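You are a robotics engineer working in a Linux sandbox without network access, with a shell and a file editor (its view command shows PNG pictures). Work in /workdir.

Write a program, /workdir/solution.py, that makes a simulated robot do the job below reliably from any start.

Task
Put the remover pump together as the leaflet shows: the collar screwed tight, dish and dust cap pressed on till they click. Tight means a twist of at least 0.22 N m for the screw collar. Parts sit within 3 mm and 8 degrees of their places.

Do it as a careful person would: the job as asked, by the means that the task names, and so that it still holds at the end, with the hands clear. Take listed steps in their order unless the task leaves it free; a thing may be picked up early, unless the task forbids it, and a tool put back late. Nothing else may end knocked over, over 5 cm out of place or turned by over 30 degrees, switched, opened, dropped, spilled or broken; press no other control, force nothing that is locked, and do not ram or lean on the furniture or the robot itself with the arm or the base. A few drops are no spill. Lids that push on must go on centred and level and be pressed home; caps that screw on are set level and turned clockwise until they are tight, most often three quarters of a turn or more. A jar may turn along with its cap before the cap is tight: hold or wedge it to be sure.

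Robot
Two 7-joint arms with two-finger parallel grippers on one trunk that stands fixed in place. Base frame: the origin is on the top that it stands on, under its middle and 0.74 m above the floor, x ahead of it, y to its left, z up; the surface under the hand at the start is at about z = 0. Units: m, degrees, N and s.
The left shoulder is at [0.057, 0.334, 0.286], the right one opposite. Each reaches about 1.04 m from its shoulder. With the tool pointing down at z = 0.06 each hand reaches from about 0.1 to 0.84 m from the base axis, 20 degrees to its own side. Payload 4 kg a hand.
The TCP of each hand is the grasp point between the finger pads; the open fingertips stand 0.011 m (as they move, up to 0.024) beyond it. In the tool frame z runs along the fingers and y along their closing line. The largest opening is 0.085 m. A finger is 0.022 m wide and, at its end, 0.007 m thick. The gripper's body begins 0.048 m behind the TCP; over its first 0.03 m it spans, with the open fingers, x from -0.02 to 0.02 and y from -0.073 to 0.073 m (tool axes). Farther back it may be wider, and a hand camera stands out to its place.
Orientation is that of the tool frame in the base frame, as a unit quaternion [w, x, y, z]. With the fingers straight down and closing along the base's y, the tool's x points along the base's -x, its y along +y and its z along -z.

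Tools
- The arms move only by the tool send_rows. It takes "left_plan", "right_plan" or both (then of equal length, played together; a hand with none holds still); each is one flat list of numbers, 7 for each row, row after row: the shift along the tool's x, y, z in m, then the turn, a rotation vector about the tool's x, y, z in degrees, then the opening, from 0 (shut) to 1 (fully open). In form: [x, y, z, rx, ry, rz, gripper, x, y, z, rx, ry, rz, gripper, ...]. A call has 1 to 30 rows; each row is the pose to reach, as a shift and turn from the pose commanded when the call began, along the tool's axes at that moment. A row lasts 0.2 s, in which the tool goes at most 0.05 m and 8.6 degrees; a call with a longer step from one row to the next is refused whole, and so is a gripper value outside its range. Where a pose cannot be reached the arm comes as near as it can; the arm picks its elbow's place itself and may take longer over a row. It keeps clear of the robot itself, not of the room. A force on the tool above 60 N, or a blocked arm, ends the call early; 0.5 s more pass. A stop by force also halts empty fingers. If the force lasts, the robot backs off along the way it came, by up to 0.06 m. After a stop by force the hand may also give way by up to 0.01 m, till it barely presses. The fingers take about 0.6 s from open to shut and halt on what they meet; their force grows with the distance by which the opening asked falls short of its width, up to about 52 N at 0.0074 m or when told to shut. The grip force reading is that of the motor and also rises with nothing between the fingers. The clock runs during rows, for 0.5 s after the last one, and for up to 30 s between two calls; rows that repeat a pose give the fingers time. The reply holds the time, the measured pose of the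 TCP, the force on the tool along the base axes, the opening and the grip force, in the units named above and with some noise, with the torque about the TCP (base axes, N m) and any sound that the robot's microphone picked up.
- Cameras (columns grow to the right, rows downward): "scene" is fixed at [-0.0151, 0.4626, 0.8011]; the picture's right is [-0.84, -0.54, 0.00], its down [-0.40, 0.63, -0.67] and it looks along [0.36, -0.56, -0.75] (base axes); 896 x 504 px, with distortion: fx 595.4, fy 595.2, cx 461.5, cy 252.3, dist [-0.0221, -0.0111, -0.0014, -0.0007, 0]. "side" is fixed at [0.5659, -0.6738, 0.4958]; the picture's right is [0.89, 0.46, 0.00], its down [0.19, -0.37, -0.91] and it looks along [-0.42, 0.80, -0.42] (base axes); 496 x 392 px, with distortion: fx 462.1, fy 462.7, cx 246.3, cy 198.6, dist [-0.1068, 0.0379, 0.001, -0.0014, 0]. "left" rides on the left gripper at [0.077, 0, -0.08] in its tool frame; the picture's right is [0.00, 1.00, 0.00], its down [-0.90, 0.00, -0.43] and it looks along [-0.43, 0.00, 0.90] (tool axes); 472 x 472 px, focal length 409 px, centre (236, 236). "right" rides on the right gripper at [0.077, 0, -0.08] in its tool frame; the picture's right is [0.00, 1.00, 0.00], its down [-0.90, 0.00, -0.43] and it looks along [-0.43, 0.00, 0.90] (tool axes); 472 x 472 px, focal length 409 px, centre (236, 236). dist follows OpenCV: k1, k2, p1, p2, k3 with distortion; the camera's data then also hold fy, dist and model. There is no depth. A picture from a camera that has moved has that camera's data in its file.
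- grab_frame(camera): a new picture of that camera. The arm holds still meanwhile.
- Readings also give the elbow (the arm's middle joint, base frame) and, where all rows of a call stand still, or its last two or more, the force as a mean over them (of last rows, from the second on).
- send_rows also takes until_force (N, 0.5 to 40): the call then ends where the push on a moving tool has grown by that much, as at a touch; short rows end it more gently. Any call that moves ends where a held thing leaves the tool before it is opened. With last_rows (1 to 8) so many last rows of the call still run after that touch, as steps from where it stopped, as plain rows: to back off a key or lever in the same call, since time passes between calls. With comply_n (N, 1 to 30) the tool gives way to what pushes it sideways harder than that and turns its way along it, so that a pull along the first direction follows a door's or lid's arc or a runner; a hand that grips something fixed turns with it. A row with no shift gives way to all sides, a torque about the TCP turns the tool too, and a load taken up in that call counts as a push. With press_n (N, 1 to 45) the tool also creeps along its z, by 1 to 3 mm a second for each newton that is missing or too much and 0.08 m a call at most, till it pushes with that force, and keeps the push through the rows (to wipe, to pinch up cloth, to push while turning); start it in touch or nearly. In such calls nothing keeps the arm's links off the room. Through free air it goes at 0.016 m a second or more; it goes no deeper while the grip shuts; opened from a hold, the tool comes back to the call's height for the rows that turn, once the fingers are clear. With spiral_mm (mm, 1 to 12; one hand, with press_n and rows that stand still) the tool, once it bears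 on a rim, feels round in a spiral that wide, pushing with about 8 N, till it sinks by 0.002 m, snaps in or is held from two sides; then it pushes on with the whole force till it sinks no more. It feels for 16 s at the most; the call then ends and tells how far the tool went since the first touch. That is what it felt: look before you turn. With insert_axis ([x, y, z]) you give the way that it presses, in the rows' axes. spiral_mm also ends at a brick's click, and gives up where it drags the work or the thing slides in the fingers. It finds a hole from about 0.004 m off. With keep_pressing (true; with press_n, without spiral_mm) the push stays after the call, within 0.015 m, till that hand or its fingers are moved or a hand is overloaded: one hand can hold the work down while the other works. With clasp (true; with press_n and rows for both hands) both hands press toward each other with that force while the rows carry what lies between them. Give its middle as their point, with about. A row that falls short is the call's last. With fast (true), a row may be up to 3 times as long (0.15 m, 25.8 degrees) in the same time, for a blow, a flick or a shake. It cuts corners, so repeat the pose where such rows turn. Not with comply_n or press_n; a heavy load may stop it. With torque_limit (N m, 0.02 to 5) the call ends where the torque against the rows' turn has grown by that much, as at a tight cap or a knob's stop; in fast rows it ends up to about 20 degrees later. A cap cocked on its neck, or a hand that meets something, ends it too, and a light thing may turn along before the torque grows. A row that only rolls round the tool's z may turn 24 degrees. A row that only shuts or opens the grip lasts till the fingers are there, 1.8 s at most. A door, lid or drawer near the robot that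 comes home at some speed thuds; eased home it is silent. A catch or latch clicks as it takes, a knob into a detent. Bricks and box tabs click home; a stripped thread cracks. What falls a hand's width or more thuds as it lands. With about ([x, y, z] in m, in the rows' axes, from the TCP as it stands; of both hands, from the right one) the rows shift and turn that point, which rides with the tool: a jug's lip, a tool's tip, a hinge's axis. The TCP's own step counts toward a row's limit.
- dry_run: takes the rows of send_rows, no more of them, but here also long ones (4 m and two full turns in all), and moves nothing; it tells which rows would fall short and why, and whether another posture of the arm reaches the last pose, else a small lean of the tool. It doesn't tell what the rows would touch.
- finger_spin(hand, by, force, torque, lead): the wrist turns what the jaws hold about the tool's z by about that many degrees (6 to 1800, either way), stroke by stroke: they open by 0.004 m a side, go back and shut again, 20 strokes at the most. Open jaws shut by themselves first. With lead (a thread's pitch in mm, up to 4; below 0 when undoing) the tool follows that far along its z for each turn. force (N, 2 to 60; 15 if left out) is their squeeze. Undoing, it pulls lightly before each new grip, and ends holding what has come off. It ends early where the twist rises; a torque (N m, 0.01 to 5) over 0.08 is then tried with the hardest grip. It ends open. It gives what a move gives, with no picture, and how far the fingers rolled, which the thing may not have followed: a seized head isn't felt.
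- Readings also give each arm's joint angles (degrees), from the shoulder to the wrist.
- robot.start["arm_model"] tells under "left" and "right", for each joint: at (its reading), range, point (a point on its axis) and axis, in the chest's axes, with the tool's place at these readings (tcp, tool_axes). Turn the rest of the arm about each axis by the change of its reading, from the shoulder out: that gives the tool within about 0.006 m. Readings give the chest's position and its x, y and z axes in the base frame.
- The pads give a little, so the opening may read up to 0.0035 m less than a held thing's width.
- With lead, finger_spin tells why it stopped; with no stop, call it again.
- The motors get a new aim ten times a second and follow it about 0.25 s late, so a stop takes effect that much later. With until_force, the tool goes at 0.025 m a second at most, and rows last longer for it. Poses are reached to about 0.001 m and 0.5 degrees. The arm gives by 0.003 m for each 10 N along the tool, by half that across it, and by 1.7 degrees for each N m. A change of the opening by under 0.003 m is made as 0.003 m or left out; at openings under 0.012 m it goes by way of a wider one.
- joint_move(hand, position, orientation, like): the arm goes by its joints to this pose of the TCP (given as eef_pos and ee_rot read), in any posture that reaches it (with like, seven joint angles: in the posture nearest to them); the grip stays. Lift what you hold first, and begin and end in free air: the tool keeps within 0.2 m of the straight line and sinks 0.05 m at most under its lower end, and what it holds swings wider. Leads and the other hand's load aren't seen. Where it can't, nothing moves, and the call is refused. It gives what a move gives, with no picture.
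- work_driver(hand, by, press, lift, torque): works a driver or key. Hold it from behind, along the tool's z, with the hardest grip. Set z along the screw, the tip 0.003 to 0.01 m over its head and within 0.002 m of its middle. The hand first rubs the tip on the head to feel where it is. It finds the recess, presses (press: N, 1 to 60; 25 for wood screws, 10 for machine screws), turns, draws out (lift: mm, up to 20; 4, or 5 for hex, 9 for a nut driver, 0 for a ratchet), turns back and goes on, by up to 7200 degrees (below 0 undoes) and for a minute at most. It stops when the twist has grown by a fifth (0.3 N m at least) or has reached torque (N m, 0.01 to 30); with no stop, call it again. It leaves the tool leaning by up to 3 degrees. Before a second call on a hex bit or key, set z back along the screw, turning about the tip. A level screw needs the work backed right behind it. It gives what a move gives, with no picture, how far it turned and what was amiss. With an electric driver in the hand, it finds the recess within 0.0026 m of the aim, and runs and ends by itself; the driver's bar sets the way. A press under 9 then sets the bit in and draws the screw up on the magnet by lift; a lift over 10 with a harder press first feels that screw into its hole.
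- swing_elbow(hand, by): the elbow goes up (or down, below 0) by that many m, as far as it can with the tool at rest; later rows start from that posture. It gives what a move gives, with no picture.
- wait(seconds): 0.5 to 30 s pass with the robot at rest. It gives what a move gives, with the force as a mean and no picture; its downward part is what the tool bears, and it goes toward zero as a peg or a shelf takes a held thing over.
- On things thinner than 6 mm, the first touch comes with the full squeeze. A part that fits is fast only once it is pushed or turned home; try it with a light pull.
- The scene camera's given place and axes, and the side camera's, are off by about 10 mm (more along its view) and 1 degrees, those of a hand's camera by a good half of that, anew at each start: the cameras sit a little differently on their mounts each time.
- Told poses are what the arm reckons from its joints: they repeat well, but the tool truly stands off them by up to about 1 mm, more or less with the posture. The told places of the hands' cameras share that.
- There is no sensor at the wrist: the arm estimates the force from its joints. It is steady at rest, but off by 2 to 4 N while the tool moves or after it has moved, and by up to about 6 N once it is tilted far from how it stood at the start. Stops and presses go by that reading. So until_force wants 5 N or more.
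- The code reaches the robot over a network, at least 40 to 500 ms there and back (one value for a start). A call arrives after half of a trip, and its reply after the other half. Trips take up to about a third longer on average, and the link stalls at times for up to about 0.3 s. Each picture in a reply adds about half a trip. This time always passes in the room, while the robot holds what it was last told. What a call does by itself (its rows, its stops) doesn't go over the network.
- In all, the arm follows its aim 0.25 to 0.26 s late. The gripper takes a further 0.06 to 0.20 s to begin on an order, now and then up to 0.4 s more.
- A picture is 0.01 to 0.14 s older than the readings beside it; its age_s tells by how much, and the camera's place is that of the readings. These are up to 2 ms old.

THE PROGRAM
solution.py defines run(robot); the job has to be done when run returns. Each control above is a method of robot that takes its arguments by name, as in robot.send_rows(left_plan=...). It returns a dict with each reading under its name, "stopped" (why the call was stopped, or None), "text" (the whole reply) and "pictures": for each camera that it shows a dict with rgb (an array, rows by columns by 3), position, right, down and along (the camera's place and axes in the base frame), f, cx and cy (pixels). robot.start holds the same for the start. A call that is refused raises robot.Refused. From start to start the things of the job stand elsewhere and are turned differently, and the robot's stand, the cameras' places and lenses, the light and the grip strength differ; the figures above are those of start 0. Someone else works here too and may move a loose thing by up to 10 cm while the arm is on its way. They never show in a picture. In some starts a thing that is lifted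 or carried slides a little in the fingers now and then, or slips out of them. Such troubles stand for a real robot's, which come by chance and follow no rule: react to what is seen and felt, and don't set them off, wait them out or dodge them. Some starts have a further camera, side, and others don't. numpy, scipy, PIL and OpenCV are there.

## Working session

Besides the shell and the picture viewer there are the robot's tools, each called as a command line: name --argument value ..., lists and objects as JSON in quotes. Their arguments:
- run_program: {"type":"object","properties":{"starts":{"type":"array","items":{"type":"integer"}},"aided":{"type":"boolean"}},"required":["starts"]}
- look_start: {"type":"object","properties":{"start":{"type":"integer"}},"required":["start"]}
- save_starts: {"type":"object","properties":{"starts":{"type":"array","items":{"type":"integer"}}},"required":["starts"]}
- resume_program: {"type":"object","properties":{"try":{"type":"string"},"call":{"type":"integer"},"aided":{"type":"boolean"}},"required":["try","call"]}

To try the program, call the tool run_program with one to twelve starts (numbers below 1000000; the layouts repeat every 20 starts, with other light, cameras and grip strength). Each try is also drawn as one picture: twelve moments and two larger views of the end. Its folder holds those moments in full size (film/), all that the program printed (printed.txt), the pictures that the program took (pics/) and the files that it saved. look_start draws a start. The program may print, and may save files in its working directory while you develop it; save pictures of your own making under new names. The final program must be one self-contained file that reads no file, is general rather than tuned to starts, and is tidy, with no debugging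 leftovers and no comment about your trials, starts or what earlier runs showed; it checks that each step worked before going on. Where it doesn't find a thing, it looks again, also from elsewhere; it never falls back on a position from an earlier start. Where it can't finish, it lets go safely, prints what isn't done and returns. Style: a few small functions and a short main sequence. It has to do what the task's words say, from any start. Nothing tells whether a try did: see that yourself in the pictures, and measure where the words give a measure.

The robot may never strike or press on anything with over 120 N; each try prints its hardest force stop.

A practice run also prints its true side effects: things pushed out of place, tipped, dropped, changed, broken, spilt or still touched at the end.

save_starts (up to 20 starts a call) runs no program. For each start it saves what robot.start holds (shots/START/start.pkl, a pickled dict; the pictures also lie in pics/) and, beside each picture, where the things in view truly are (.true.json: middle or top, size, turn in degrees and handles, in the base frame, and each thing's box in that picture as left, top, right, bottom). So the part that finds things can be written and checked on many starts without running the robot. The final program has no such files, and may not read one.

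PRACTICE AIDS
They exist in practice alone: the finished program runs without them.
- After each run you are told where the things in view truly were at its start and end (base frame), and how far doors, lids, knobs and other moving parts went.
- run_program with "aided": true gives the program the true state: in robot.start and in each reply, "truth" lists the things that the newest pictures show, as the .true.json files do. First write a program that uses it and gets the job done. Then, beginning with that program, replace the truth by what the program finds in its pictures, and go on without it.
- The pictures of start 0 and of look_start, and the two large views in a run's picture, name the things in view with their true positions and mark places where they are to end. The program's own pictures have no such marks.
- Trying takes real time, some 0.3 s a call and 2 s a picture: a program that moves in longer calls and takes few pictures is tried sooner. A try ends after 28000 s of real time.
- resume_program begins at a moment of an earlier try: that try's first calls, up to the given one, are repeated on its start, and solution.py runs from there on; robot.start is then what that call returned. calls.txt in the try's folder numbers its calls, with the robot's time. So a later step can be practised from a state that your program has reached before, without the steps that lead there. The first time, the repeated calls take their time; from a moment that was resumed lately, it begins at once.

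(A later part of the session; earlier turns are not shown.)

View /workdir/v/a.png

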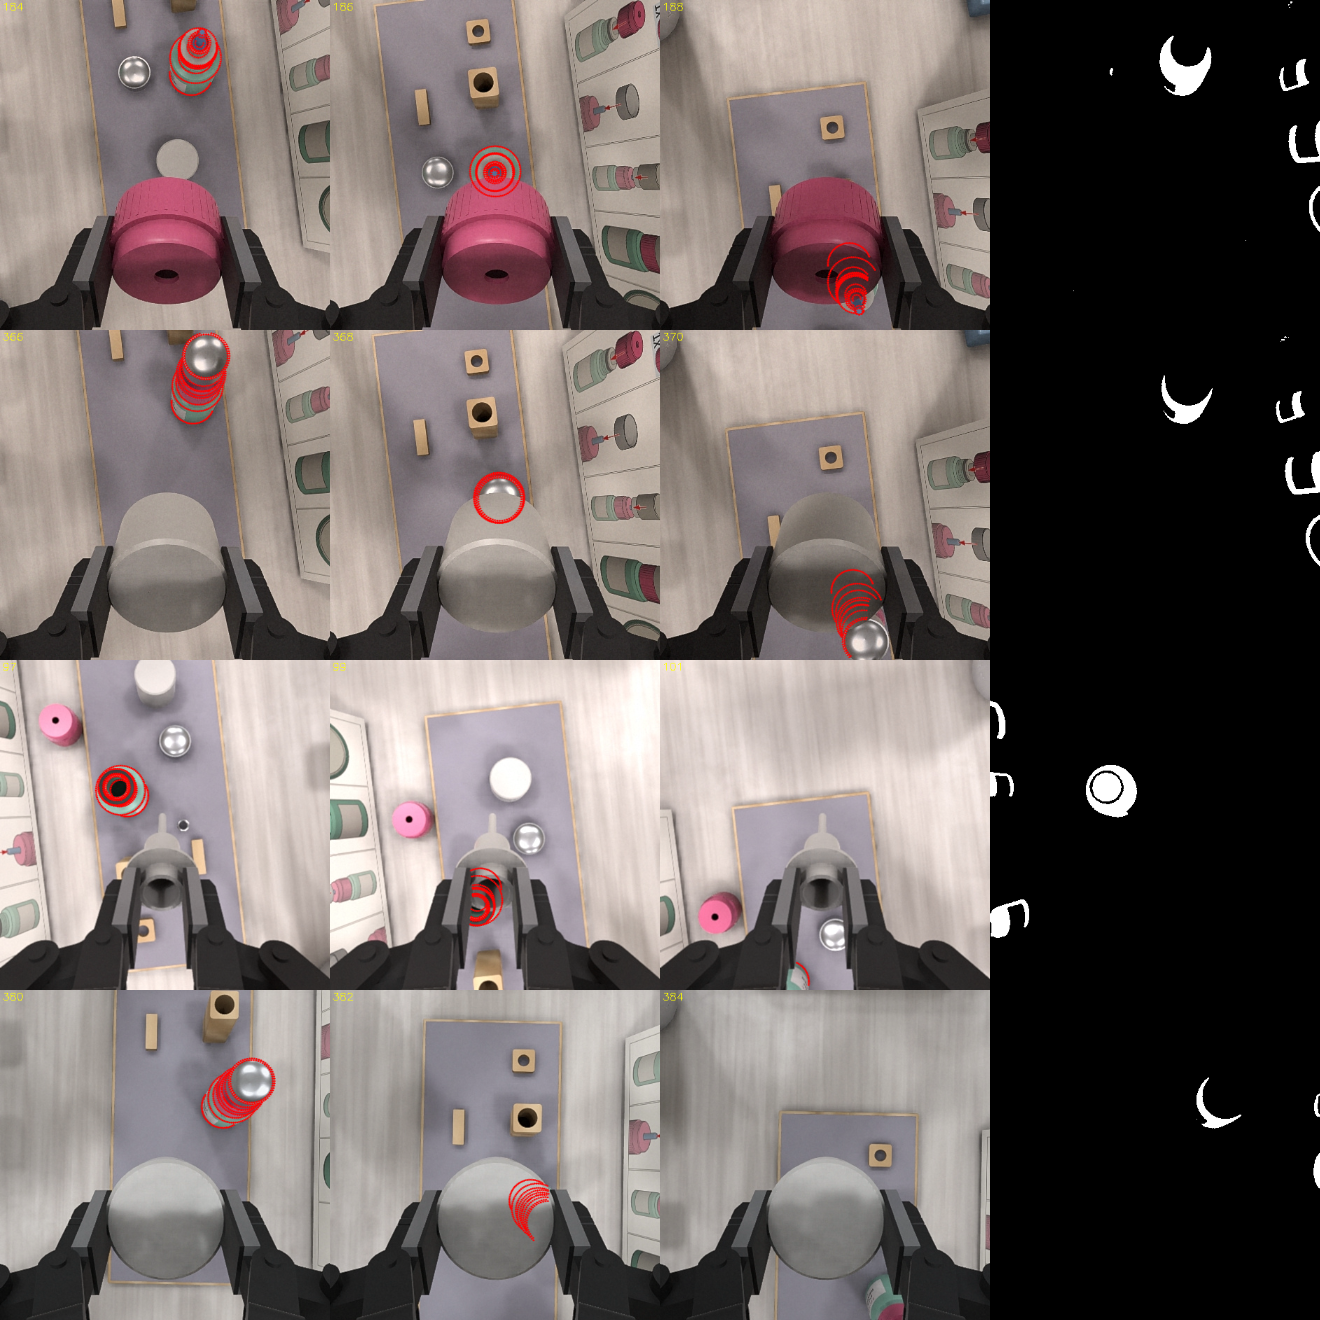

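```bash
cd /workdir && ls src dev keep && wc -l src/* && cat dev/build.sh
```

```text
dev:
M0_left.npy
M0_right.npy
ba.py
base0.py
base1.py
build.sh
cal.pkl
e1.py
e2.py
e3.py
e4.py
ed.py
hook.py
lib.py
m0_left.npy
m0_right.npy
mont.py
ov.py
pics.py
rect.py
s1.py
sc21.pkl
sc23.pkl
sc26.pkl
sc27.pkl
sc28.pkl
sc29.pkl
sc30.pkl
sc33.pkl
sc36.pkl
sc37.pkl
spy.py
st.py
t
t1.py
t10.py
t11.py
t12.py
t13.py
t14.py
t15.py
t16.py
t2.py
t3.py
t4.py
t5.py
t6.py
t7.py
t8.py
t9.py
tr.sh
x0.py
x1.py
x10.py
x11.py
x12.py
x2.py
x3.py
x4.py
x5.py
x6.py
x7.py
x8.py
x9.py

keep:
solution_032.py
src_032

src:
a_geometry.py
b_shapes.py
c_fit.py
d_search.py
e_hand.py
f_scene.py
g_steps.py
z_main.py
   77 src/a_geometry.py
  117 src/b_shapes.py
  168 src/c_fit.py
  112 src/d_search.py
  135 src/e_hand.py
  236 src/f_scene.py
  316 src/g_steps.py
   80 src/z_main.py
 1241 total
#!/bin/bash
cd /workdir
if [ "$1" = final ]; then cat src/[a-z]_*.py > solution.py; else cat src/[a-z]_*.py dev/spy.py dev/hook.py $1 > solution.py; fi
python3 -c "compile(open('solution.py').read(),'s','exec')" && wc -l solution.py
```

```bash
cd /workdir && cat src/a_geometry.py src/b_shapes.py src/c_fit.py
```

```text
"""Puts the remover pump together: seal, barrel, spring, plunger, screw collar, dish and dust cap.

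Things are found and measured by fitting models of their edges to the hand cameras' pictures. Each part is taken
from above, handed over first if it lies on its side, lined up with the bottle by sight and lowered by feel.
"""
import contextlib
import itertools
from collections import namedtuple

import cv2
import numpy as np
from scipy.spatial import cKDTree
from scipy.spatial.transform import Rotation

MM = 0.001
X, Y, Z = np.eye(3)


class Mishap(Exception):
    """Something did not go as planned, and the step is worth another try."""


class Slip(Mishap):
    """A part has left the fingers."""


# ---------------------------------------------------------------- poses (4 x 4 matrices)

def unit(v):
    return np.asarray(v, float) / np.linalg.norm(v, axis=-1, keepdims=True)


def frame(place=(0, 0, 0), axes=np.eye(3)):
    pose = np.eye(4)
    pose[:3, :3], pose[:3, 3] = axes, place
    return pose


def turn(vector):
    """The pose that turns by a rotation vector in degrees."""
    return frame(axes=Rotation.from_rotvec(vector, degrees=True).as_matrix())


def turn_of(pose):
    return Rotation.from_matrix(pose[:3, :3]).as_rotvec(degrees=True)


def inverse(pose):
    return frame(-pose[:3, 3] @ pose[:3, :3], pose[:3, :3].T)


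def carry(pose, points):
    return np.asarray(points) @ pose[:3, :3].T + pose[:3, 3]


def angle(a, b):
    return np.degrees(np.arccos(np.clip(unit(a) @ unit(b), -1, 1)))


def swing(a, b):
    """The shortest turn that takes direction a to direction b."""
    normal = np.cross(a, b)
    return turn(angle(a, b) * unit(normal if np.linalg.norm(normal) > 1e-9 else np.cross(a, [.6, .7, .1])))


def is_flat(pose):
    return abs(pose[2, 2]) > .99999


def upright(pose, place):
    """The pose at another place, with its z swung up by the shortest way."""
    return frame(place) @ swing(pose[:3, 2], Z) @ frame(axes=pose[:3, :3])


def downward(place, yaw=0, tilt=(0, 0, 0)):
    """A tool pose with the fingers pointing down, then turned by a yaw and tilted by a rotation vector."""
    return frame(place) @ turn(tilt) @ turn(Z * yaw) @ turn(Y * 180)


# ---------------------------------------------------------------- shapes

def circle(radius, height, spacing):
    a = np.linspace(0, 2 * np.pi, max(8, int(2 * np.pi * radius / spacing)), endpoint=False)
    return np.c_[radius * np.cos(a), radius * np.sin(a), height + 0 * a]


class Round:
    """A turned thing, given by sections of (radius, height) corners in mm. Its origin is the middle of its foot."""

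    def __init__(self, *sections):
        self.sections = [np.array(section, float) for section in sections]
        self.sides = [side for s in self.sections for side in zip(s * MM, np.roll(s, -1, 0) * MM)]
        self.radius, self.height = np.vstack(self.sections).max(0) * MM
        self.solid = np.zeros((560, 120), np.uint8)
        for section in self.sections:
            cv2.fillPoly(self.solid, [np.int32((section + (0, 2)) * 4)], 1)
        self.solid = cv2.erode(self.solid, np.ones((3, 3), np.uint8))
        self.skin = np.vstack([circle(*place, 4 * MM) for a, b in self.sides if a[0] + b[0] > 0
                               for place in np.linspace(a, b, 2 * int(np.linalg.norm(b - a) / .004) + 3)[1::2]])

    def hides(self, points, eye):
        ray = points + np.cumsum(np.linspace(.5, 3.5, 60))[:, None, None] * MM * unit(eye - points)
        radius = np.minimum(np.hypot(ray[..., 0], ray[..., 1]) * 4000, 119)
        return self.solid[np.int32(np.clip(ray[..., 2] * 4000 + 8, 0, 559) + .5), np.int32(radius + .5)].any(0)

    def edges(self, eye, spacing):
        """Points and tangents of the rims and flanks that are seen from the eye."""
        far, bearing = np.hypot(eye[0], eye[1]) + 1e-9, np.arctan2(eye[1], eye[0])
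        points, tangents = [], []
        for (r0, h0), (r1, h1) in self.sides:
            if r0 > 0:
                points.append(circle(r0, h0, spacing))
                tangents.append(unit(np.cross(Z, points[-1])))
            count = int((h1 - h0) / spacing)
            cosine = (r0 + (r1 - r0) / (h1 - h0) * (eye[2] - h0)) / far if count > 0 else 1
            for a in (bearing + np.arccos(cosine), bearing - np.arccos(cosine)) if abs(cosine) < 1 else ():
                ends = np.array([[r * np.cos(a), r * np.sin(a), h] for r, h in ((r0, h0), (r1, h1))])
                points.append(np.linspace(*ends, 2 * count + 1)[1::2])
                tangents.append(np.tile(unit(ends[1] - ends[0]), (count, 1)))
        points, tangents = np.vstack(points), np.vstack(tangents)
        seen = ~self.hides(points, eye)
        return points[seen], tangents[seen]


class Lines:
    """A thing that is known by some of its edges, given as polylines in mm."""

    def __init__(self, *polylines):
        self.segments = [np.array(pair) * MM for line in polylines for pair in zip(line, line[1:])]

    def hides(self, points, eye):
        return np.zeros(len(points), bool)

    def edges(self, eye, spacing):
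        runs = [np.linspace(a, b, 2 * int(np.linalg.norm(b - a) / spacing / 2) + 3)[1::2] for a, b in self.segments]
        return np.vstack(runs), np.vstack([np.tile(unit(b - a), (len(run), 1)) for run, (a, b) in zip(runs, self.segments)])


def oblong(x, y, z, half_x, half_y):
    return [(x + i * half_x, y + j * half_y, z) for i, j in ((1, 1), (1, -1), (-1, -1), (-1, 1), (1, 1))]


def block(low, high, spacing):
    """Points that fill a box, given in mm."""
    steps = [np.linspace(a, b, int(np.ceil((b - a) / spacing)) + 1) for a, b in zip(low, high)]
    return np.array(list(itertools.product(*steps))) * MM


def gripper_boxes(width):
    """The fingers, their links, the body and the camera as boxes (low and high corner) in the tool frame."""
    tip, pad = fingertip(width) / MM, width / 2 / MM
    finger = [[(-11, pad, tip - 38), (11, pad + 8, tip)], [(-11, pad + 6, tip - 45), (11, pad + 16, tip - 18)],
              [(-14, pad + 6, tip - 60), (14, pad + 31, tip - 34)], [(-20, min(pad, 12), -200), (20, pad + 31, tip - 42)]]
    body = [[(-20, -68, -200), (20, 68, -48)], [(-55, -48, -370), (48, 48, -72)], [(30, -25, -200), (100, 25, -64)]]
    return np.sort(np.vstack([finger, np.array(finger) * (1, -1, 1), body]), axis=1) * MM


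def gripper_points(width, steps):
    low, high = gripper_boxes(width).transpose(1, 0, 2)
    shares = np.indices([steps + 1] * 3).reshape(3, 1, -1).T / steps
    return (low + shares * (high - low)).reshape(-1, 3)


def gaps(tool, width, points):
    """How far each of the gripper's boxes stays from the points; below zero where they reach into it."""
    boxes, local = np.float32(gripper_boxes(width))[..., None], np.float32(carry(inverse(tool), points).T).copy()
    beyond = np.maximum(boxes[:, 0] - local, local - boxes[:, 1])
    return (np.linalg.norm(np.maximum(beyond, 0), axis=1) + np.minimum(beyond.max(1), 0)).min(1, initial=1)


def fingertip(width):
    """How far the fingertips stand beyond the TCP at an opening."""
    return np.sqrt(.057 ** 2 - (width / 2 - .0055) ** 2) - .0326


BOTTLE = Round([(0, 0), (26, 0), (27, 1.3), (27, 55.8), (18.2, 61), (19, 77.8), (12.2, 77.8), (12.2, 81), (10.8, 81),
                (10.8, 58), (0, 58)])
SEAL = Round([(13.6, 0), (18.4, 0), (18.4, 4), (13.6, 4)])
BARREL = Round([(0, 0), (2.4, 0), (2.5, 38.6), (10.3, 46), (10.3, 75), (18, 75), (18, 77.7), (10.3, 77.7), (10.2, 87.2),
                (8.5, 87.2), (7.7, 55), (0, 55)])
SPRING = Round([(5.3, 0), *((6.6, height) for height in np.linspace(0, 28, 9)), (5.3, 28)])
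PLUNGER = Round([(0, 0), (7, .5), (7.1, 9.2), (3.9, 9.2), (3.9, 30), (2.8, 32), (0, 32)])
COLLAR = Round([(20, 0), (23.4, 0), (23.5, 20.8), (21.1, 21.1), (20.3, 30.8), (4.4, 30.8), (4.6, 28.5), (20, 28.5)])
DISH = Round([(0, 7), (5.2, 0), (19.5, 0), (19.5, 15), (18.1, 15), (0, 9)])
CAP = Round([(22, 0), (24, 0), (24, 38.2), (22.6, 40), (0, 40), (0, 38), (22, 38)])

# The work board with its holders and the seal's bar, about its middle; the leaflet, about the middle of its lower edge.
BOARD = Lines(oblong(0, 0, 10, 86, 226), oblong(40, 94.6, 74, 15, 15.2), oblong(40, 174.7, 18, 14, 14))
BOARD_LEVELS = (((0, 0), (90, 230), 10), ((-40, 90), (7, 22), 18))
BOARD_SOLID = np.vstack([block((25, 79, 10), (55, 110, 74), 5), block((26, 161, 10), (54, 189, 18), 5),
                         Lines(oblong(0, 0, 5, 90, 230)).edges(None, 4 * MM)[0]])
LEAFLET = Lines([(65, -210, 113), (0, -210, 0), (0, 210, 0), (65, 210, 113)],
                *([(3, y, 5), (65, y, 113)] for y in (-123, -41, 41, 123)))
LEAFLET_SOLID = carry(turn(Y * 30), block((0, -220, 0), (0, 220, 306), 8))


# ---------------------------------------------------------------- measuring in pictures

# How many pixels away an edge is sought, in each round of a fit.
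FAR_OFF = (5, 4, 3, 2, 2, 1.5)
CLOSE_UP = (16, 8, 5, 3, 2, 2, 1.5)


def sample(image, pixels):
    return cv2.remap(image, np.float32(pixels), None, cv2.INTER_LINEAR, borderMode=cv2.BORDER_REPLICATE)


def doubled(directions):
    """Directions with their angle doubled, so that an edge reads the same from both of its sides."""
    x, y = directions[..., 0], directions[..., 1]
    return np.stack([x * x - y * y, 2 * x * y], -1)


class View:
    """A hand camera's picture. The mount corrects the camera's told pose and is shared by all of its views."""

    def __init__(self, picture, mount, tool, width):
        self.lab = cv2.cvtColor(cv2.GaussianBlur(picture["rgb"].astype(np.float32) / 255, (0, 0), .6), cv2.COLOR_RGB2Lab)
        self.tint = self.lab - np.median(self.lab[self.lab[..., 0] >= np.percentile(self.lab[..., 0], 80)], 0)
        axes = Rotation.from_matrix(np.c_[picture["right"], picture["down"], picture["along"]]).as_matrix()
        self.told, self.mount, self.tool = frame(picture["position"], axes), mount, tool
        self.focal, self.centre = picture["f"], np.array([picture["cx"], picture["cy"]]) - .5
        self.fingers = gripper_boxes(width)[:8] + np.array([[-MM], [MM]]) / 2
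        slopes = np.stack(np.gradient(self.lab, axis=(1, 0)), -1)
        energy = cv2.GaussianBlur((slopes ** 2).sum((2, 3)), (0, 0), .8)
        self.grain = cv2.GaussianBlur(doubled(slopes).sum(2), (0, 0), .8) / (energy[..., None] + 5)

    @property
    def pose(self):
        return self.told @ self.mount

    def project(self, points):
        local = carry(inverse(self.pose), points)
        return local[..., :2] / np.maximum(local[..., 2:], MM) * self.focal + self.centre

    def shows(self, points):
        """Which points are inside the picture and not behind the fingers."""
        eye = carry(inverse(self.tool), self.pose[:3, 3])
        reach = (self.fingers[:, :, None] - eye) / (carry(inverse(self.tool), points) - eye + 1e-9)
        behind = (np.maximum(reach.min(1).max(2), 0) < np.minimum(reach.max(1).min(2), 1)).any(0)
        return (np.abs(self.project(points) - self.centre) < self.centre - 4).all(1) & ~behind

    def outline(self, shape, pose, others=()):
        """A thing's edges that neither it nor the others hide: places, pixels and normals in the picture."""
        eye = self.pose[:3, 3]
        points, tangents = shape.edges(carry(inverse(pose), eye), 2 * MM)
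        points, ahead = carry(pose, points), carry(pose, points + tangents * 1e-4)
        seen = self.shows(points)
        for other, where in others:
            seen &= ~other.hides(carry(inverse(where), points), carry(inverse(where), eye))
        seen &= np.abs((unit(points - eye) * unit(ahead - points)).sum(1)) < .8
        pixels = self.project(points[seen])
        along = self.project(ahead[seen]) - pixels + 1e-12
        return points[seen], pixels, unit(along[:, ::-1] * (1, -1))

    def edge_match(self, pixels, normals):
        return (sample(self.grain, pixels[None])[0] * doubled(normals)).sum(1)

    def nearest_edges(self, pixels, normals, reach):
        """How far along each normal the likeliest edge lies (pixels), and its strength from 0 to 1."""
        offsets = np.arange(-reach - 1.5, reach + 1.6, .5)
        grid, side = pixels[:, None] + offsets[:, None] * normals[:, None], normals[:, None, ::-1] * (1, -1)
        colours = sum(sample(self.lab, grid + k * side) for k in (-1, 0, 1)) / 3
        slope = np.linalg.norm(colours[:, 3:] - colours[:, :-3], axis=2)
        before, here, after, offsets = slope[:, :-2], slope[:, 1:-1], slope[:, 2:], offsets[1:-4] + .75
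        strength = np.where((here >= before) & (here > after), here ** 2 / (here ** 2 + 16), 0)
        pick = np.arange(len(pixels)), (strength * np.exp(-(offsets / reach) ** 2)).argmax(1)
        fine = .25 * (after - before)[pick] / np.maximum((2 * here - before - after)[pick], 1e-6)
        return offsets[pick[1]] + np.clip(fine, -.25, .25), strength[pick]

    def best_shift(self, pixels, normals, reach):
        """Like nearest_edges, for the one shift in the picture that suits the whole outline best."""
        shifts = np.mgrid[-reach:reach + 1:2, -reach:reach + 1:2].reshape(2, -1).T
        match = (sample(cv2.GaussianBlur(self.grain, (0, 0), 1.2), pixels + shifts[:, None]) * doubled(normals)).sum(2)
        best = (match.mean(1) * np.exp(-(shifts ** 2).sum(1) / reach ** 2 / 4)).argmax()
        return normals @ shifts[best], np.maximum(match[best], 0)

    def sensitivity(self, points, normals):
        """Pixels along each normal for each metre that its point moves."""
        local = carry(inverse(self.pose), points)
        rate = np.c_[normals, -(normals * local[:, :2]).sum(1) / local[:, 2]] * self.focal / local[:, 2:]
        return rate @ self.pose[:3, :3].T


def nudged(pose, step, pivot):
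    """The pose after a small shift and a turn (radians) about a pivot."""
    return frame(pivot + step[:3]) @ turn(np.degrees(step[3:])) @ frame(-pivot) @ pose


def play(sideways, upward, tilt, yaw=1e-3):
    """How far a fit may move a thing, in mm and degrees."""
    return np.r_[np.array([sideways, sideways, upward]) * MM, np.radians([tilt, tilt, yaw])] + 1e-7


def fit(things, views, reaches=FAR_OFF, mount=None):
    """Move things (shape, pose, play), and a camera's mount if given, till their edges meet those that are seen."""
    size = 6 * len(things) + 6
    freedom = np.concatenate([thing[2] for thing in things] + [play(6, 6, 1, 1) if mount is not None else play(0, 0, 0, 0)])
    placed, moved = [thing[:2] for thing in things], np.zeros(size)
    for reach in reaches:
        rows, misses, weights = [np.zeros((0, size))], [[]], [[]]
        for (k, (shape, pose)), view in itertools.product(enumerate(placed), views):
            points, pixels, normals = view.outline(shape, pose, placed[:k] + placed[k + 1:])
            if len(points) > 5:
                miss, strength = (view.best_shift if reach > 8 else view.nearest_edges)(pixels, normals, reach)
                rate, camera = view.sensitivity(points, normals), view.pose
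                row = np.zeros((len(points), size))
                row[:, 6 * k:6 * k + 6] = np.c_[rate, np.cross(points - middle(shape, pose), rate)]
                row[:, -6:] = -np.c_[rate @ camera[:3, :3], np.cross(points - camera[:3, 3], rate) @ camera[:3, :3]]
                rows.append(row), misses.append(miss), weights.append(strength)
        rows, misses, weights, step = np.vstack(rows), np.concatenate(misses), np.concatenate(weights), np.zeros(size)
        for scale in (reach, reach / 2, reach / 3, reach / 4):
            trust = weights / (1 + ((misses - rows @ step) / scale) ** 2) ** 2 / 4
            step = np.linalg.solve(rows.T * trust @ rows + np.diag(freedom ** -2.), rows.T * trust @ misses - moved / freedom ** 2)
        moved += step
        placed = [(shape, nudged(pose, step[6 * k:6 * k + 6], middle(shape, pose))) for k, (shape, pose) in enumerate(placed)]
        if mount is not None:
            mount[:] = mount @ nudged(np.eye(4), step[-6:], np.zeros(3))
    return [pose for _, pose in placed]


def middle(shape, pose):
    return carry(pose, Z * getattr(shape, "height", 0) / 2)


def reversed_pose(shape, pose):
    return pose @ frame(Z * shape.height) @ turn(Y * 180)


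def matches(shape, pose, views, others=(), read=None):
    """For each point of a thing's outline, how well the picture has an edge there, or else what read makes of it."""
    found = [np.zeros(20)]
    for view in views:
        _, pixels, normals = view.outline(shape, pose, others)
        if len(pixels) and read:
            found.append(sample(np.float32(read(view)), pixels[None])[0])
        elif len(pixels):
            found.append(view.edge_match(pixels, normals))
    return np.concatenate(found)


def agreement(shape, pose, views, others=()):
    """How well a thing's edges are borne out by the pictures, from 0 to 1."""
    return matches(shape, pose, views, others).mean()


def end_up(shape, pose, views, proof):
    """A pose that stands on either end: upside down if the edges that only the underside has agree better than proof."""
    down, up = sorted((pose, reversed_pose(shape, pose)), key=lambda way: way[2, 2])
    found = [0, 0, 0]
    for view in views:
        _, pixels, normals = view.outline(shape, down)
        own = cKDTree(view.outline(shape, up)[1]).query(pixels)[0] > 4
        if own.any():
            found += list(view.edge_match(pixels[own], normals[own]))
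    return down if np.mean(found) > proof else up


def evidence(thing, other, views):
    """Above zero where the pictures are explained better by a thing together with another than by the other alone."""
    own, rest, alone = matches(*thing, views, [other]), matches(*other, views, [thing]), matches(*other, views)
    return ((own - .3).sum() + (rest - .3).sum() - (alone - .3).sum()) / len(own)
```

```bash
cd /workdir && cat src/d_search.py src/e_hand.py
```

```text
# ---------------------------------------------------------------- searching the table

def plain(view):
    return np.ones(view.lab.shape[:2])


def green(view):
    return view.tint[..., 1] < -4.5


def pink(view):
    return view.tint[..., 1] > 15


def dark(view):
    return view.tint[..., 0] < -1.4 * view.lab[..., 0]


def glinting(view):
    """Where light and dark alternate closely."""
    light, box = view.lab[..., 0], np.ones((5, 5))
    ripple = cv2.morphologyEx(light, cv2.MORPH_CLOSE, box) - cv2.morphologyEx(light, cv2.MORPH_OPEN, box)
    return cv2.GaussianBlur(ripple, (0, 0), 1.5) > .08 * (cv2.GaussianBlur(light, (0, 0), 8) + 20)


def blue(view):
    """Small blue patches."""
    mask = np.uint8(view.tint[..., 2] < -14)
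    return mask > cv2.dilate(cv2.erode(mask, np.ones((21, 21))), np.ones((45, 45)))


class Chart:
    """The edges near a colour that several views from above agree on, as maps of the table at each height."""
    CELL, CORNER, SIZE, BORDER = 2 * MM, np.array([.07, -.5]), np.array([270, 500]), 130
    PLACES = CORNER + np.moveaxis(np.indices(SIZE), 0, -1) * CELL

    def __init__(self, views, colour=plain, blur=1.3):
        self.views, self.levels, self.fields = views, {}, []
        for view in views:
            size = view.lab.shape[1::-1]
            pixels = np.mgrid[2:size[0]:4, 2:size[1]:4].T
            rays = np.dstack([(pixels - view.centre) / view.focal, np.ones(pixels.shape[:2])])
            clear = cv2.resize(np.float32(view.shows(carry(view.pose, rays.reshape(-1, 3)))).reshape(rays.shape[:2]), size)
            near = cv2.dilate(np.float32(colour(view)), np.ones((5, 5)))
            grain = cv2.GaussianBlur(view.grain * near[..., None], (0, 0), blur) * clear[..., None]
            c, s = doubled(unit(view.pose[:2, 0]))
            self.fields.append(np.float32(np.dstack([grain @ [c, s], grain @ [s, -c], clear])))

    def level(self, k):
        """Two maps of edge direction, 4 k mm above the table."""
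        if k not in self.levels:
            cells = np.array([[1, 1], [3, 1], [3, 3], [1, 3]]) * self.SIZE / 4
            corners, total = np.c_[self.CORNER + cells * self.CELL, np.full(4, 4 * k * MM)], 0
            for view, field in zip(self.views, self.fields):
                warp = cv2.getPerspectiveTransform(np.float32(view.project(corners)), np.float32(cells[:, ::-1]))
                total = total + cv2.warpPerspective(field, warp, self.SIZE[::-1].tolist())
            self.levels[k] = [np.pad(total[..., c] / (total[..., 2] + .5), self.BORDER) for c in (0, 1)]
        return self.levels[k]

    def shifted(self, layer, point):
        """What a bordered map holds under a point of a thing, for each place of that thing."""
        i, j = round(point[0] / self.CELL) + self.BORDER, round(point[1] / self.CELL) + self.BORDER
        return layer[i:i + self.SIZE[0], j:j + self.SIZE[1]]

    def relief(self, floor, points):
        """A bordered map of the heights that a thing could rest on."""
        heights, cells = np.float32(floor(self.PLACES)), np.int32((points[:, :2] - self.CORNER) / self.CELL + .5)
        inside = ((cells >= 0) & (cells < self.SIZE)).all(1)
        np.maximum.at(heights, tuple(cells[inside].T), points[inside, 2])
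        return np.pad(cv2.erode(cv2.dilate(heights, np.ones((5, 5))), np.ones((7, 7))), self.BORDER)

    def score(self, shape, rest, relief):
        """How well a thing that rests this way matches at each place; zero where it would float or sink in."""
        points, tangents = shape.edges(carry(inverse(rest), Z * .4), 3 * MM)
        weights, score = -doubled(tangents @ rest[:3, :3].T), np.zeros(self.SIZE, np.float32)
        for point, pair in zip(carry(rest, points), weights / (np.linalg.norm(weights, axis=1).sum() + 5)):
            for layer, weight in zip(self.level(round(point[2] / 4 / MM)), pair):
                cv2.scaleAdd(self.shifted(layer, point), weight, score, score)
        if relief is None:
            return score
        skin = carry(rest, shape.skin)
        low = skin[np.argsort(skin[:, 2])[:len(skin) // 2]]
        lift = np.max([self.shifted(relief, point) - float(point[2]) for point in low[::len(low) // 24]], 0)
        return score * (np.abs(lift) < 4 * MM)

    def candidates(self, shape, rests, relief=None):
        """Poses of a thing at different places, the likeliest first."""
        best, which = np.zeros(self.SIZE, np.float32), np.zeros(self.SIZE, int)
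        for k, rest in enumerate(rests):
            score = self.score(shape, rest, relief)
            which[score > best], best = k, np.maximum(best, score)
        peaks = sorted(zip(*np.nonzero((best == cv2.dilate(best, np.ones((7, 7)))) & (best > 0))), key=lambda cell: -best[cell])
        return (frame([*self.PLACES[cell], 0]) @ rests[which[cell]] for cell in peaks)


def resting(shape, tilt, floors):
    """Poses of a thing about the origin, tilted in all directions, with its lowest point on each floor."""
    lever = shape.height / 2 * np.sin(np.radians(tilt)) + shape.radius * (.2 if 0 < tilt < 180 else 0)
    bearings = np.linspace(0, 360, int(8 * np.sqrt(lever / MM)) + 1, endpoint=False)
    poses = [turn(Z * bearing) @ turn(Y * tilt) @ frame(-Z * shape.height / 2) for bearing in bearings]
    return [frame(Z * (floor - carry(pose, shape.skin)[:, 2].min())) @ pose for pose in poses for floor in floors]


def distinctness(shape, pose, views, others):
    """A thing's agreement, marked down where a pattern runs on to both sides of it."""
    def beside(way):
        return min(agreement(shape, pose @ frame(sign * 1.25 * way), views, others) for sign in (1, -1))
    across = 2 * shape.radius
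    pattern = max(0, beside(Y * across), beside(X * across if abs(pose[2, 2]) > .7 else Z * shape.height))
    return agreement(shape, pose, views, others) - pattern / 2


# ---------------------------------------------------------------- the hands

FULL_WIDTH = 0.085
REST_JOINTS = [-50, 8, 0, 90, 0, 80, 70]
GIVE = 0.3 * MM       # how far the arm yields along the tool for each newton
SPLAY = 0.06 * MM     # and how far that moves the tool away from its shoulder


class Hand:
    """One arm. Its aim is the pose last commanded; held is the pose of its load in the tool frame."""

    def __init__(self, robot, name):
        self.robot, self.name, self.readings, self.side = robot, name, dict(robot.start), 1 if name == "left" else -1
        self.shoulder, self.rest = np.array([.057, self.side * .334, .286]), downward([.3, self.side * .62, .34], self.side * 160)
        self.aim, self.opening, self.mount = self.pose, FULL_WIDTH, np.eye(4)
        self.load = self.held = self.grip = None
        self.snapped = self.calibrated = self.missed = False

    def reading(self, key):
        return np.array(self.readings[f"{self.name}_{key}"])

    @property
    def pose(self):
        return frame(self.reading("eef_pos"), Rotation.from_quat(np.roll(self.reading("ee_rot"), -1)).as_matrix())

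    @property
    def width(self):
        return float(self.reading("grip_width"))

    def look(self):
        return View(self.robot.grab_frame(camera=self.name)["pictures"][self.name], self.mount, self.pose, self.width)

    def wrist(self, pose):
        """From the shoulder to the wrist."""
        return carry(pose, -.31 * Z) - self.shoulder

    def posture(self, pose):
        """A pose's tilt, its yaw within the wrist's range, and how far that is wound from the middle of the range."""
        tilt, wrist = swing(-Z, pose[:3, 2]), self.wrist(pose)
        centre = np.degrees(np.arctan2(wrist[1], wrist[0])) + self.side * 145
        wound = (turn_of(inverse(tilt) @ pose @ turn(Y * 180))[2] - centre + 180) % 360 - 180
        return turn_of(tilt), centre + wound, wound

    def strain(self, pose):
        """A cost that rises as a pose nears the arm's limits, or is a long turn away."""
        span, (_, yaw, wound) = np.linalg.norm(self.wrist(pose)), self.posture(pose)
        excess = np.array([(.36 - span) / .04, (span - .62) / .025, (abs(wound) - 100) / 14])
        return (np.maximum(excess, 0) ** 2).sum() + abs(yaw - self.posture(self.aim)[1]) / 300

    def path(self, goals, stride, sweep):
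        """Poses on straight lines through the goals, turning the way that the wrist allows."""
        marks, poses = [np.hstack([pose[:3, 3], *self.posture(pose)[:2]]) for pose in (self.aim, *goals)], []
        for start, end in zip(marks, marks[1:]):
            way = end - start
            count = max(np.linalg.norm(way[:3]) / stride, (np.linalg.norm(way[3:6]) + abs(way[6])) / sweep)
            poses += [downward(s[:3], s[6], s[3:6]) for s in np.linspace(start, end, int(np.ceil(count)) + 1)[1:]]
        return poses or [goals[-1]]

    def plan(self, poses):
        """The rows that lead through the poses."""
        rows, last = [], np.zeros(3)
        for step in inverse(self.aim) @ np.array(poses):
            vector = turn_of(step)
            last = vector - 360 * unit(vector) if np.linalg.norm(vector - last) > 200 else vector
            rows += [*step[:3, 3], *last, self.opening / FULL_WIDTH]
        return {self.name + "_plan": [float(number) for number in rows]}

    def reaches(self, *goals):
        return "would fall short" not in self.robot.dry_run(**self.plan(self.path(goals, .2, 40)))["text"]

    def send(self, poses, **options):
        """One call of rows. Tells whether it ran to its end, and keeps the aim in step with the measured pose."""
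        self.readings = self.robot.send_rows(**self.plan(poses), **options)
        self.snapped |= "snap" in self.readings["text"] or "click" in self.readings["text"]
        miss, far = inverse(poses[-1]) @ self.pose, np.linalg.norm((poses[-1] - self.aim)[:3, 3])
        arrived = not self.readings["stopped"] and np.linalg.norm(miss[:3, 3]) < .004 + far / 100 and np.linalg.norm(turn_of(miss)) < 3
        self.aim = poses[-1] @ frame(min(.3 + 2 * far, 1) * miss[:3, 3]) @ turn(.3 * turn_of(miss)) if arrived else self.pose
        return arrived

    def move(self, *goals, stride=.04, **options):
        poses = self.path(goals, stride, 8.2)
        arrived = all(self.send(poses[k:k + 20], **options) for k in range(0, len(poses), 20))
        if self.load and self.width < self.opening + 1.5 * MM:
            self.load.pose = None
            self.load = None
            raise Slip("it slipped out of the fingers")
        return arrived

    def go(self, *goals):
        if not self.move(*goals):
            raise Mishap("the arm was stopped on its way")

    def feel(self, goal):
        """Go slowly till something is touched, and tell whether it was."""
        return not self.move(goal, stride=2.5 * MM, until_force=5)

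    def set_jaws(self, opening):
        self.opening = min(max(opening, 0), FULL_WIDTH)
        self.send([self.aim] * 4)

    def roll(self, by, step, **options):
        """Turn about the tool's z, clockwise seen from above."""
        return self.send([self.aim @ turn(Z * a) for a in np.linspace(0, by, int(abs(by) / step) + 2)[1:]], **options)

    def press(self, force):
        """Build up a push along the tool, drawing in against the arm's splay."""
        inward = -unit(self.wrist(self.aim) * (1, 1, 0)) * SPLAY * max(force - self.reading("force")[2], 0)
        self.send([frame(inward * min(k / 4, 1)) @ self.aim for k in range(1, 10)], press_n=force)

    def ease(self):
        """Take a push off again."""
        way = unit(self.wrist(self.aim) * (1, 1, 0)) * SPLAY + Z * GIVE
        for _ in range(4):
            if self.readings["stopped"] or self.reading("force")[2] < 5:
                break
            self.send([frame(way * self.reading("force")[2] * share) @ self.aim for share in (.5, 1, 1)])
        self.aim = self.pose

    def is_wound_up(self):
        first, second = self.reading("joint angles")[:2]
        return abs(first) > 110 or second < -20

    def unfold(self):
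        """Rise and go by the joints to the resting place, in the posture that all else starts from."""
        for height in (.37, .45, .53):
            self.move(frame(Z * max(height - self.aim[2, 3], 0)) @ self.aim)
            with contextlib.suppress(self.robot.Refused):
                self.readings = self.robot.joint_move(
                    hand=self.name, position=self.rest[:3, 3].tolist(), like=REST_JOINTS,
                    orientation=np.roll(Rotation.from_matrix(self.rest[:3, :3]).as_quat(), 1).tolist())
                self.aim = self.pose
                break
        self.move(self.rest)
```

```bash
cd /workdir && cat src/f_scene.py
```

```text
# ---------------------------------------------------------------- the scene

# A way to hold a part, in mm and degrees: the pitch of the tool (0 from the top, 90 from the side, 180 from the foot),
# the height of the pads on the part, its width there, how far the fingertips reach past, and the offset from its axis.
Grip = namedtuple("Grip", "pitch height width depth offset", defaults=(5, 0))
Option = namedtuple("Option", "cost hand tool opening grip held", defaults=(None, None))

HEADINGS = [turn(Z * yaw) for yaw in np.arange(-30, 31, 1.5)]
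UNDERSIDE_PROOF = {COLLAR: .25, DISH: .42, CAP: .08}
MARGINS = np.array([7, 9, 12, 14] * 2 + [20] * 3) * MM


class Thing:
    """Something that rests at one of some tilts. Its pose is None while unknown; sure is the agreement that proves it."""

    def __init__(self, name, shape, colour=plain, tilts=(0,), sure=.3, solid=None):
        self.name, self.shape, self.colour, self.tilts, self.sure, self.solid = name, shape, colour, tilts, sure, solid
        self.pose, self.not_at, self.bare = None, [], shape

    def points(self):
        return carry(self.pose, self.shape.skin if self.solid is None else self.solid)

    def freedom(self, pose):
        """How far a fit may move it: what stands flat stays flat."""
        if self.solid is not None:
            return play(6, 0, 0, 2)
        return play(4, .3, 0) if is_flat(pose) else play(4, 2, 6, 6)


class Part(Thing):
    """Heights are those of its foot over the bottle's foot: where it lands, where it is home, and where it is now."""

    def __init__(self, name, shape, colour, tilts, grips, lands, seat, squeeze=4, slack=12, push=0, finish=None, sure=.3):
        super().__init__(name, shape, colour, tilts, sure)
        self.grips, self.push, self.finish = grips, push, finish
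        self.lands, self.seat, self.squeeze, self.slack = np.array([lands, seat, squeeze, slack]) * MM
        self.height, self.fast, self.checked, self.handled = None, False, False, False
        self.tries, self.pushes, self.drags, self.failed_grasps = 0, 0, 0, []

    def is_home(self):
        return self.checked and (self.finish is None or self.fast and self.height < self.seat + 2 * MM)


class Scene:
    """What is known of the table, and how the hands move over it."""

    def __init__(self, robot, parts):
        self.hands, self.parts, self.surveys = (Hand(robot, "left"), Hand(robot, "right")), parts, 0
        self.hand = None
        self.board = Thing("work board", BOARD, solid=BOARD_SOLID)
        self.leaflet = Thing("leaflet", LEAFLET, solid=LEAFLET_SOLID, sure=.25)
        self.bottle = Thing("bottle", BOTTLE, green)

    def floor(self, points):
        """The height of the table, the board or the bar under each point."""
        local, height = (points[..., :2] - self.board.pose[:2, 3]) @ self.board.pose[:2, :2] / MM, 0
        for centre, half, level in BOARD_LEVELS:
            height = np.where((np.abs(local - centre) < half).all(-1), level * MM, height)
        return height

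    def dip(self, tool, *widths):
        """How far the fingers would reach into the floor, at any of the openings."""
        points = carry(tool, np.vstack([gripper_points(width, 3) for width in widths]))
        return max((self.floor(points) - points[:, 2]).max(), 0)

    def things(self):
        """All that stands by itself, the easiest to tell apart first."""
        loose = [part for part in self.parts if part.height is None and all(hand.load is not part for hand in self.hands)]
        return [self.board, self.bottle, self.leaflet, *sorted(loose, key=lambda part: (part.colour in (plain, glinting), -len(part.shape.skin)))]

    def known(self, *but):
        return [thing for thing in self.things() if thing.pose is not None and thing not in but]

    def others(self, but):
        return [(thing.shape, thing.pose) for thing in self.known(but)]

    def obstacles(self, *but):
        return np.vstack([thing.points() for thing in self.known(*but)])

    def stack(self, but=None):
        """The shape of the bottle with the parts that are on it."""
        return Round(*BOTTLE.sections, *(section + (0, part.height / MM) for part in self.parts
                                         if part.height is not None and part is not but for section in part.shape.sections))

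    # -- seeing

    def refined(self, thing, pose, views, reaches):
        """A thing's pose fitted to the pictures. One that seems to lean a little is also tried standing flat."""
        guesses, centre = [pose], middle(thing.shape, pose)
        if pose[2, 2] > .8 and not is_flat(pose):
            guesses.append(upright(pose, [*centre[:2], self.floor(centre)]))
        poses = [fit([(thing.shape, guess, thing.freedom(guess))], views, reaches)[0] for guess in guesses]
        return max(poses, key=lambda found: agreement(thing.shape, found, views, self.others(thing)) + .03 * is_flat(found))

    def measure(self, thing, views, reaches=CLOSE_UP):
        """Refine the pose of a thing that is in view, or forget it if the pictures don't bear it out."""
        if len(matches(thing.shape, thing.pose, views, self.others(thing))) > 45:
            thing.pose = self.refined(thing, thing.pose, views, reaches)
            if agreement(thing.shape, thing.pose, views, self.others(thing)) < thing.sure / (1 if thing in self.things() else 2):
                thing.not_at.append(thing.pose[:3, 3])
                thing.pose = None
        return thing.pose is not None

    def merit(self, thing, pose, views):
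        """How likely a loose thing lies like this: by its edges, its colour, the room there and the way to the board."""
        coloured = []
        for view in views:
            skin = carry(pose, thing.bare.skin[::3])
            seen = view.shows(skin) & ~thing.shape.hides(thing.bare.skin[::3], carry(inverse(pose), view.pose[:3, 3]))
            coloured += list(sample(np.float32(thing.colour(view)), view.project(skin)[None])[0, seen])
        taken = (cKDTree(self.obstacles()).query(carry(pose, thing.shape.skin))[0] < 2.5 * MM).mean()
        outside = np.maximum(np.abs(carry(inverse(self.board.pose), pose[:3, 3])[:2]) - (.2, .32), 0)
        doubts = sum(np.linalg.norm(place - pose[:3, 3]) < .015 for place in thing.not_at)
        odds = min(sum(coloured) / (.8 * len(coloured) + 1), 1) ** 2 * np.clip(1.2 - 2 * taken, 0, 1) * np.exp(-outside.sum() / .2)
        return distinctness(thing.shape, pose, views, self.others(thing)) * odds * .75 ** doubts * (1.06 if is_flat(pose) else 1)

    def guesses(self, thing, chart):
        """The likeliest poses of a thing: on the table in each way that it rests and, once handled, on the bottle."""
        if thing.solid is not None:
            poses = chart.candidates(thing.shape, HEADINGS)
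            yield from itertools.islice((pose for pose in poses if thing is self.board or (pose - self.board.pose)[0, 3] > .11), 5)
            return
        relief, floors = chart.relief(self.floor, self.obstacles()), (0, .01, .018) if thing.shape is SEAL else (0, .01)
        for tilt in thing.tilts:
            yield from itertools.islice(chart.candidates(thing.shape, resting(thing.shape, tilt, floors), relief), 3)
        for tilt in (3, 16) if thing in self.parts and thing.handled and self.bottle.pose is not None else ():
            poses = chart.candidates(thing.shape, resting(thing.shape, tilt, self.bottle.pose[2, 3] + thing.lands + np.array([0, .004])))
            yield from itertools.islice((pose for pose in poses if np.hypot(*(pose - self.bottle.pose)[:2, 3]) < .025), 1)

    def search(self, thing, views):
        """Find a thing anywhere that is not taken up by the others."""
        colour = thing.colour if thing.bare is thing.shape else plain
        chart = Chart([view for view in views if view.pose[2, 2] < -.98], colour, 1.3 if thing.solid is None else 3)
        poses = [self.refined(thing, pose, views, FAR_OFF) for pose in self.guesses(thing, chart)]
        merits = [self.merit(thing, pose, views) if thing.solid is None else agreement(thing.shape, pose, views) for pose in poses]
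        thing.pose = poses[np.argmax(merits)] if max(merits, default=0) > thing.sure / 2 else None
        if thing.shape in UNDERSIDE_PROOF and thing.pose is not None and abs(thing.pose[2, 2]) > .8:
            thing.pose = end_up(thing.shape, thing.pose, chart.views, UNDERSIDE_PROOF[thing.shape])

    def calibrate(self, hand, views):
        """Correct a camera's mount, so that its views of the board and the bottle agree with each other."""
        board = next(Chart(views[:3], plain, 3).candidates(BOARD, HEADINGS), None)
        bottle = next(Chart(views[:3], green, 3).candidates(BOTTLE, [frame(Z * .01)]), None)
        if board is None or bottle is None:
            raise Mishap("the bottle is not to be seen on the board")
        things, fits = [(BOARD, board, play(10, 0, 0, 3)), (BOTTLE, bottle, play(10, 0, 0))], []
        for depth in (-14, -7, 0, 7):
            hand.mount[:] = frame(Z * depth * MM)
            poses = fit(things, views, (30, 14, 6, 4, 3, 2, 2, 1.5), hand.mount)
            fits.append((agreement(BOARD, poses[0], views) + agreement(BOTTLE, poses[1], views), hand.mount.copy(), *poses))
        total, hand.mount[:], self.board.pose, self.bottle.pose = max(fits, key=lambda found: found[0])
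        hand.calibrated = total > .8
        if not hand.calibrated:
            raise Mishap("the pictures of the board and the bottle do not agree")

    def overhead(self, hand, spots):
        """Pictures straight down, from spots given for the left hand."""
        self.use(hand)
        views = []
        for x, y in spots:
            self.travel(hand, downward([x, hand.side * y, .265], hand.side * 90, X * hand.side * -25.5))
            if hand.load is None and hand.opening < FULL_WIDTH:
                hand.set_jaws(FULL_WIDTH)
            views.append(hand.look())
        return views

    def survey(self):
        """Look the table over with both hands, each time from other spots, and bring all poses up to date."""
        shift, seen = np.array([(0, 0), (-.04, -.05), (.06, -.03), (0, .05)][self.surveys % 4]), {}
        fresh = [hand for hand in self.hands if not hand.calibrated]
        self.surveys += 1
        for hand in self.hands:
            seen[hand] = self.overhead(hand, np.array([(.31, .37), (.34, .24), (.30, .11)]) + shift)
            if hand in fresh:
                for x, yaw in ((.27, 0), (.34, 180)):
                    hand.go(downward([x, hand.side * .05, .2], hand.side * yaw))
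                    seen[hand].append(hand.look())
                self.calibrate(hand, seen[hand])
        self.update(sum(seen.values(), []))
        for hand in fresh:
            fit([(thing.shape, thing.pose, thing.freedom(thing.pose)) for thing in self.known()], seen[hand], mount=hand.mount)

    def update(self, views):
        for thing in self.known():
            self.measure(thing, views, FAR_OFF)
        for thing in self.things():
            if thing.pose is None:
                self.search(thing, views)
            if self.board.pose is None:
                raise Mishap("the work board is not to be seen")

    # -- moving

    def route(self, hand, goal):
        """The way to a goal, with the fingers and their load passing over everything."""
        hang = np.linalg.norm(carry(hand.held, hand.load.shape.skin), axis=1).max() if hand.load else 0
        height = max(.16, self.bottle.shape.height + .03 + max(hang, .025))
        return [frame(Z * max(height - pose[2, 3], 0)) @ pose for pose in (hand.aim, goal)] + [goal]

    def travel(self, hand, goal):
        hand.go(*self.route(hand, goal))

    def park(self, hand):
        if not hand.move(*self.route(hand, hand.rest)) or np.abs(hand.reading("joint angles") - REST_JOINTS).max() > 55:
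            hand.unfold()

    def use(self, hand):
        """Give the table to one hand, or to none."""
        if self.hand not in (None, hand):
            self.park(self.hand)
        self.hand = hand

    def limber_up(self):
        if self.hand.is_wound_up():
            self.park(self.hand)

    def best(self, options, obstacles, back):
        """The option with the most room and the least strain that its arm can reach, coming in along the tool."""
        def cost(option):
            hand, tool = option.hand, option.tool
            x, y, z = carry(inverse(tool), obstacles).T
            near = obstacles[(np.abs(x - .02) < .1) & (np.abs(y) < .09) & (z < .04)]
            crowding = (np.maximum(3 - 3 * gaps(tool, option.opening, near) / MARGINS, 0) ** 3).sum()
            return option.cost + crowding + hand.strain(tool) + hand.strain(tool @ frame(-Z * back)) / 2
        costs = np.array([cost(option) for option in options])
        for _ in options[:40]:
            option = options[costs.argmin()]
            if not any(hand.load for hand in self.hands):
                self.use(option.hand)
            if option.hand.reaches(*self.route(option.hand, option.tool @ frame(-Z * back)), option.tool):
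                return option
            likeness = np.exp(-np.array([((other.tool - option.tool) ** 2).sum() for other in options]) / .15)
            costs += np.array([other.hand is option.hand for other in options]) * (.5 + (10 + costs.min()) * likeness)
        raise Mishap("no hand can reach there")
```

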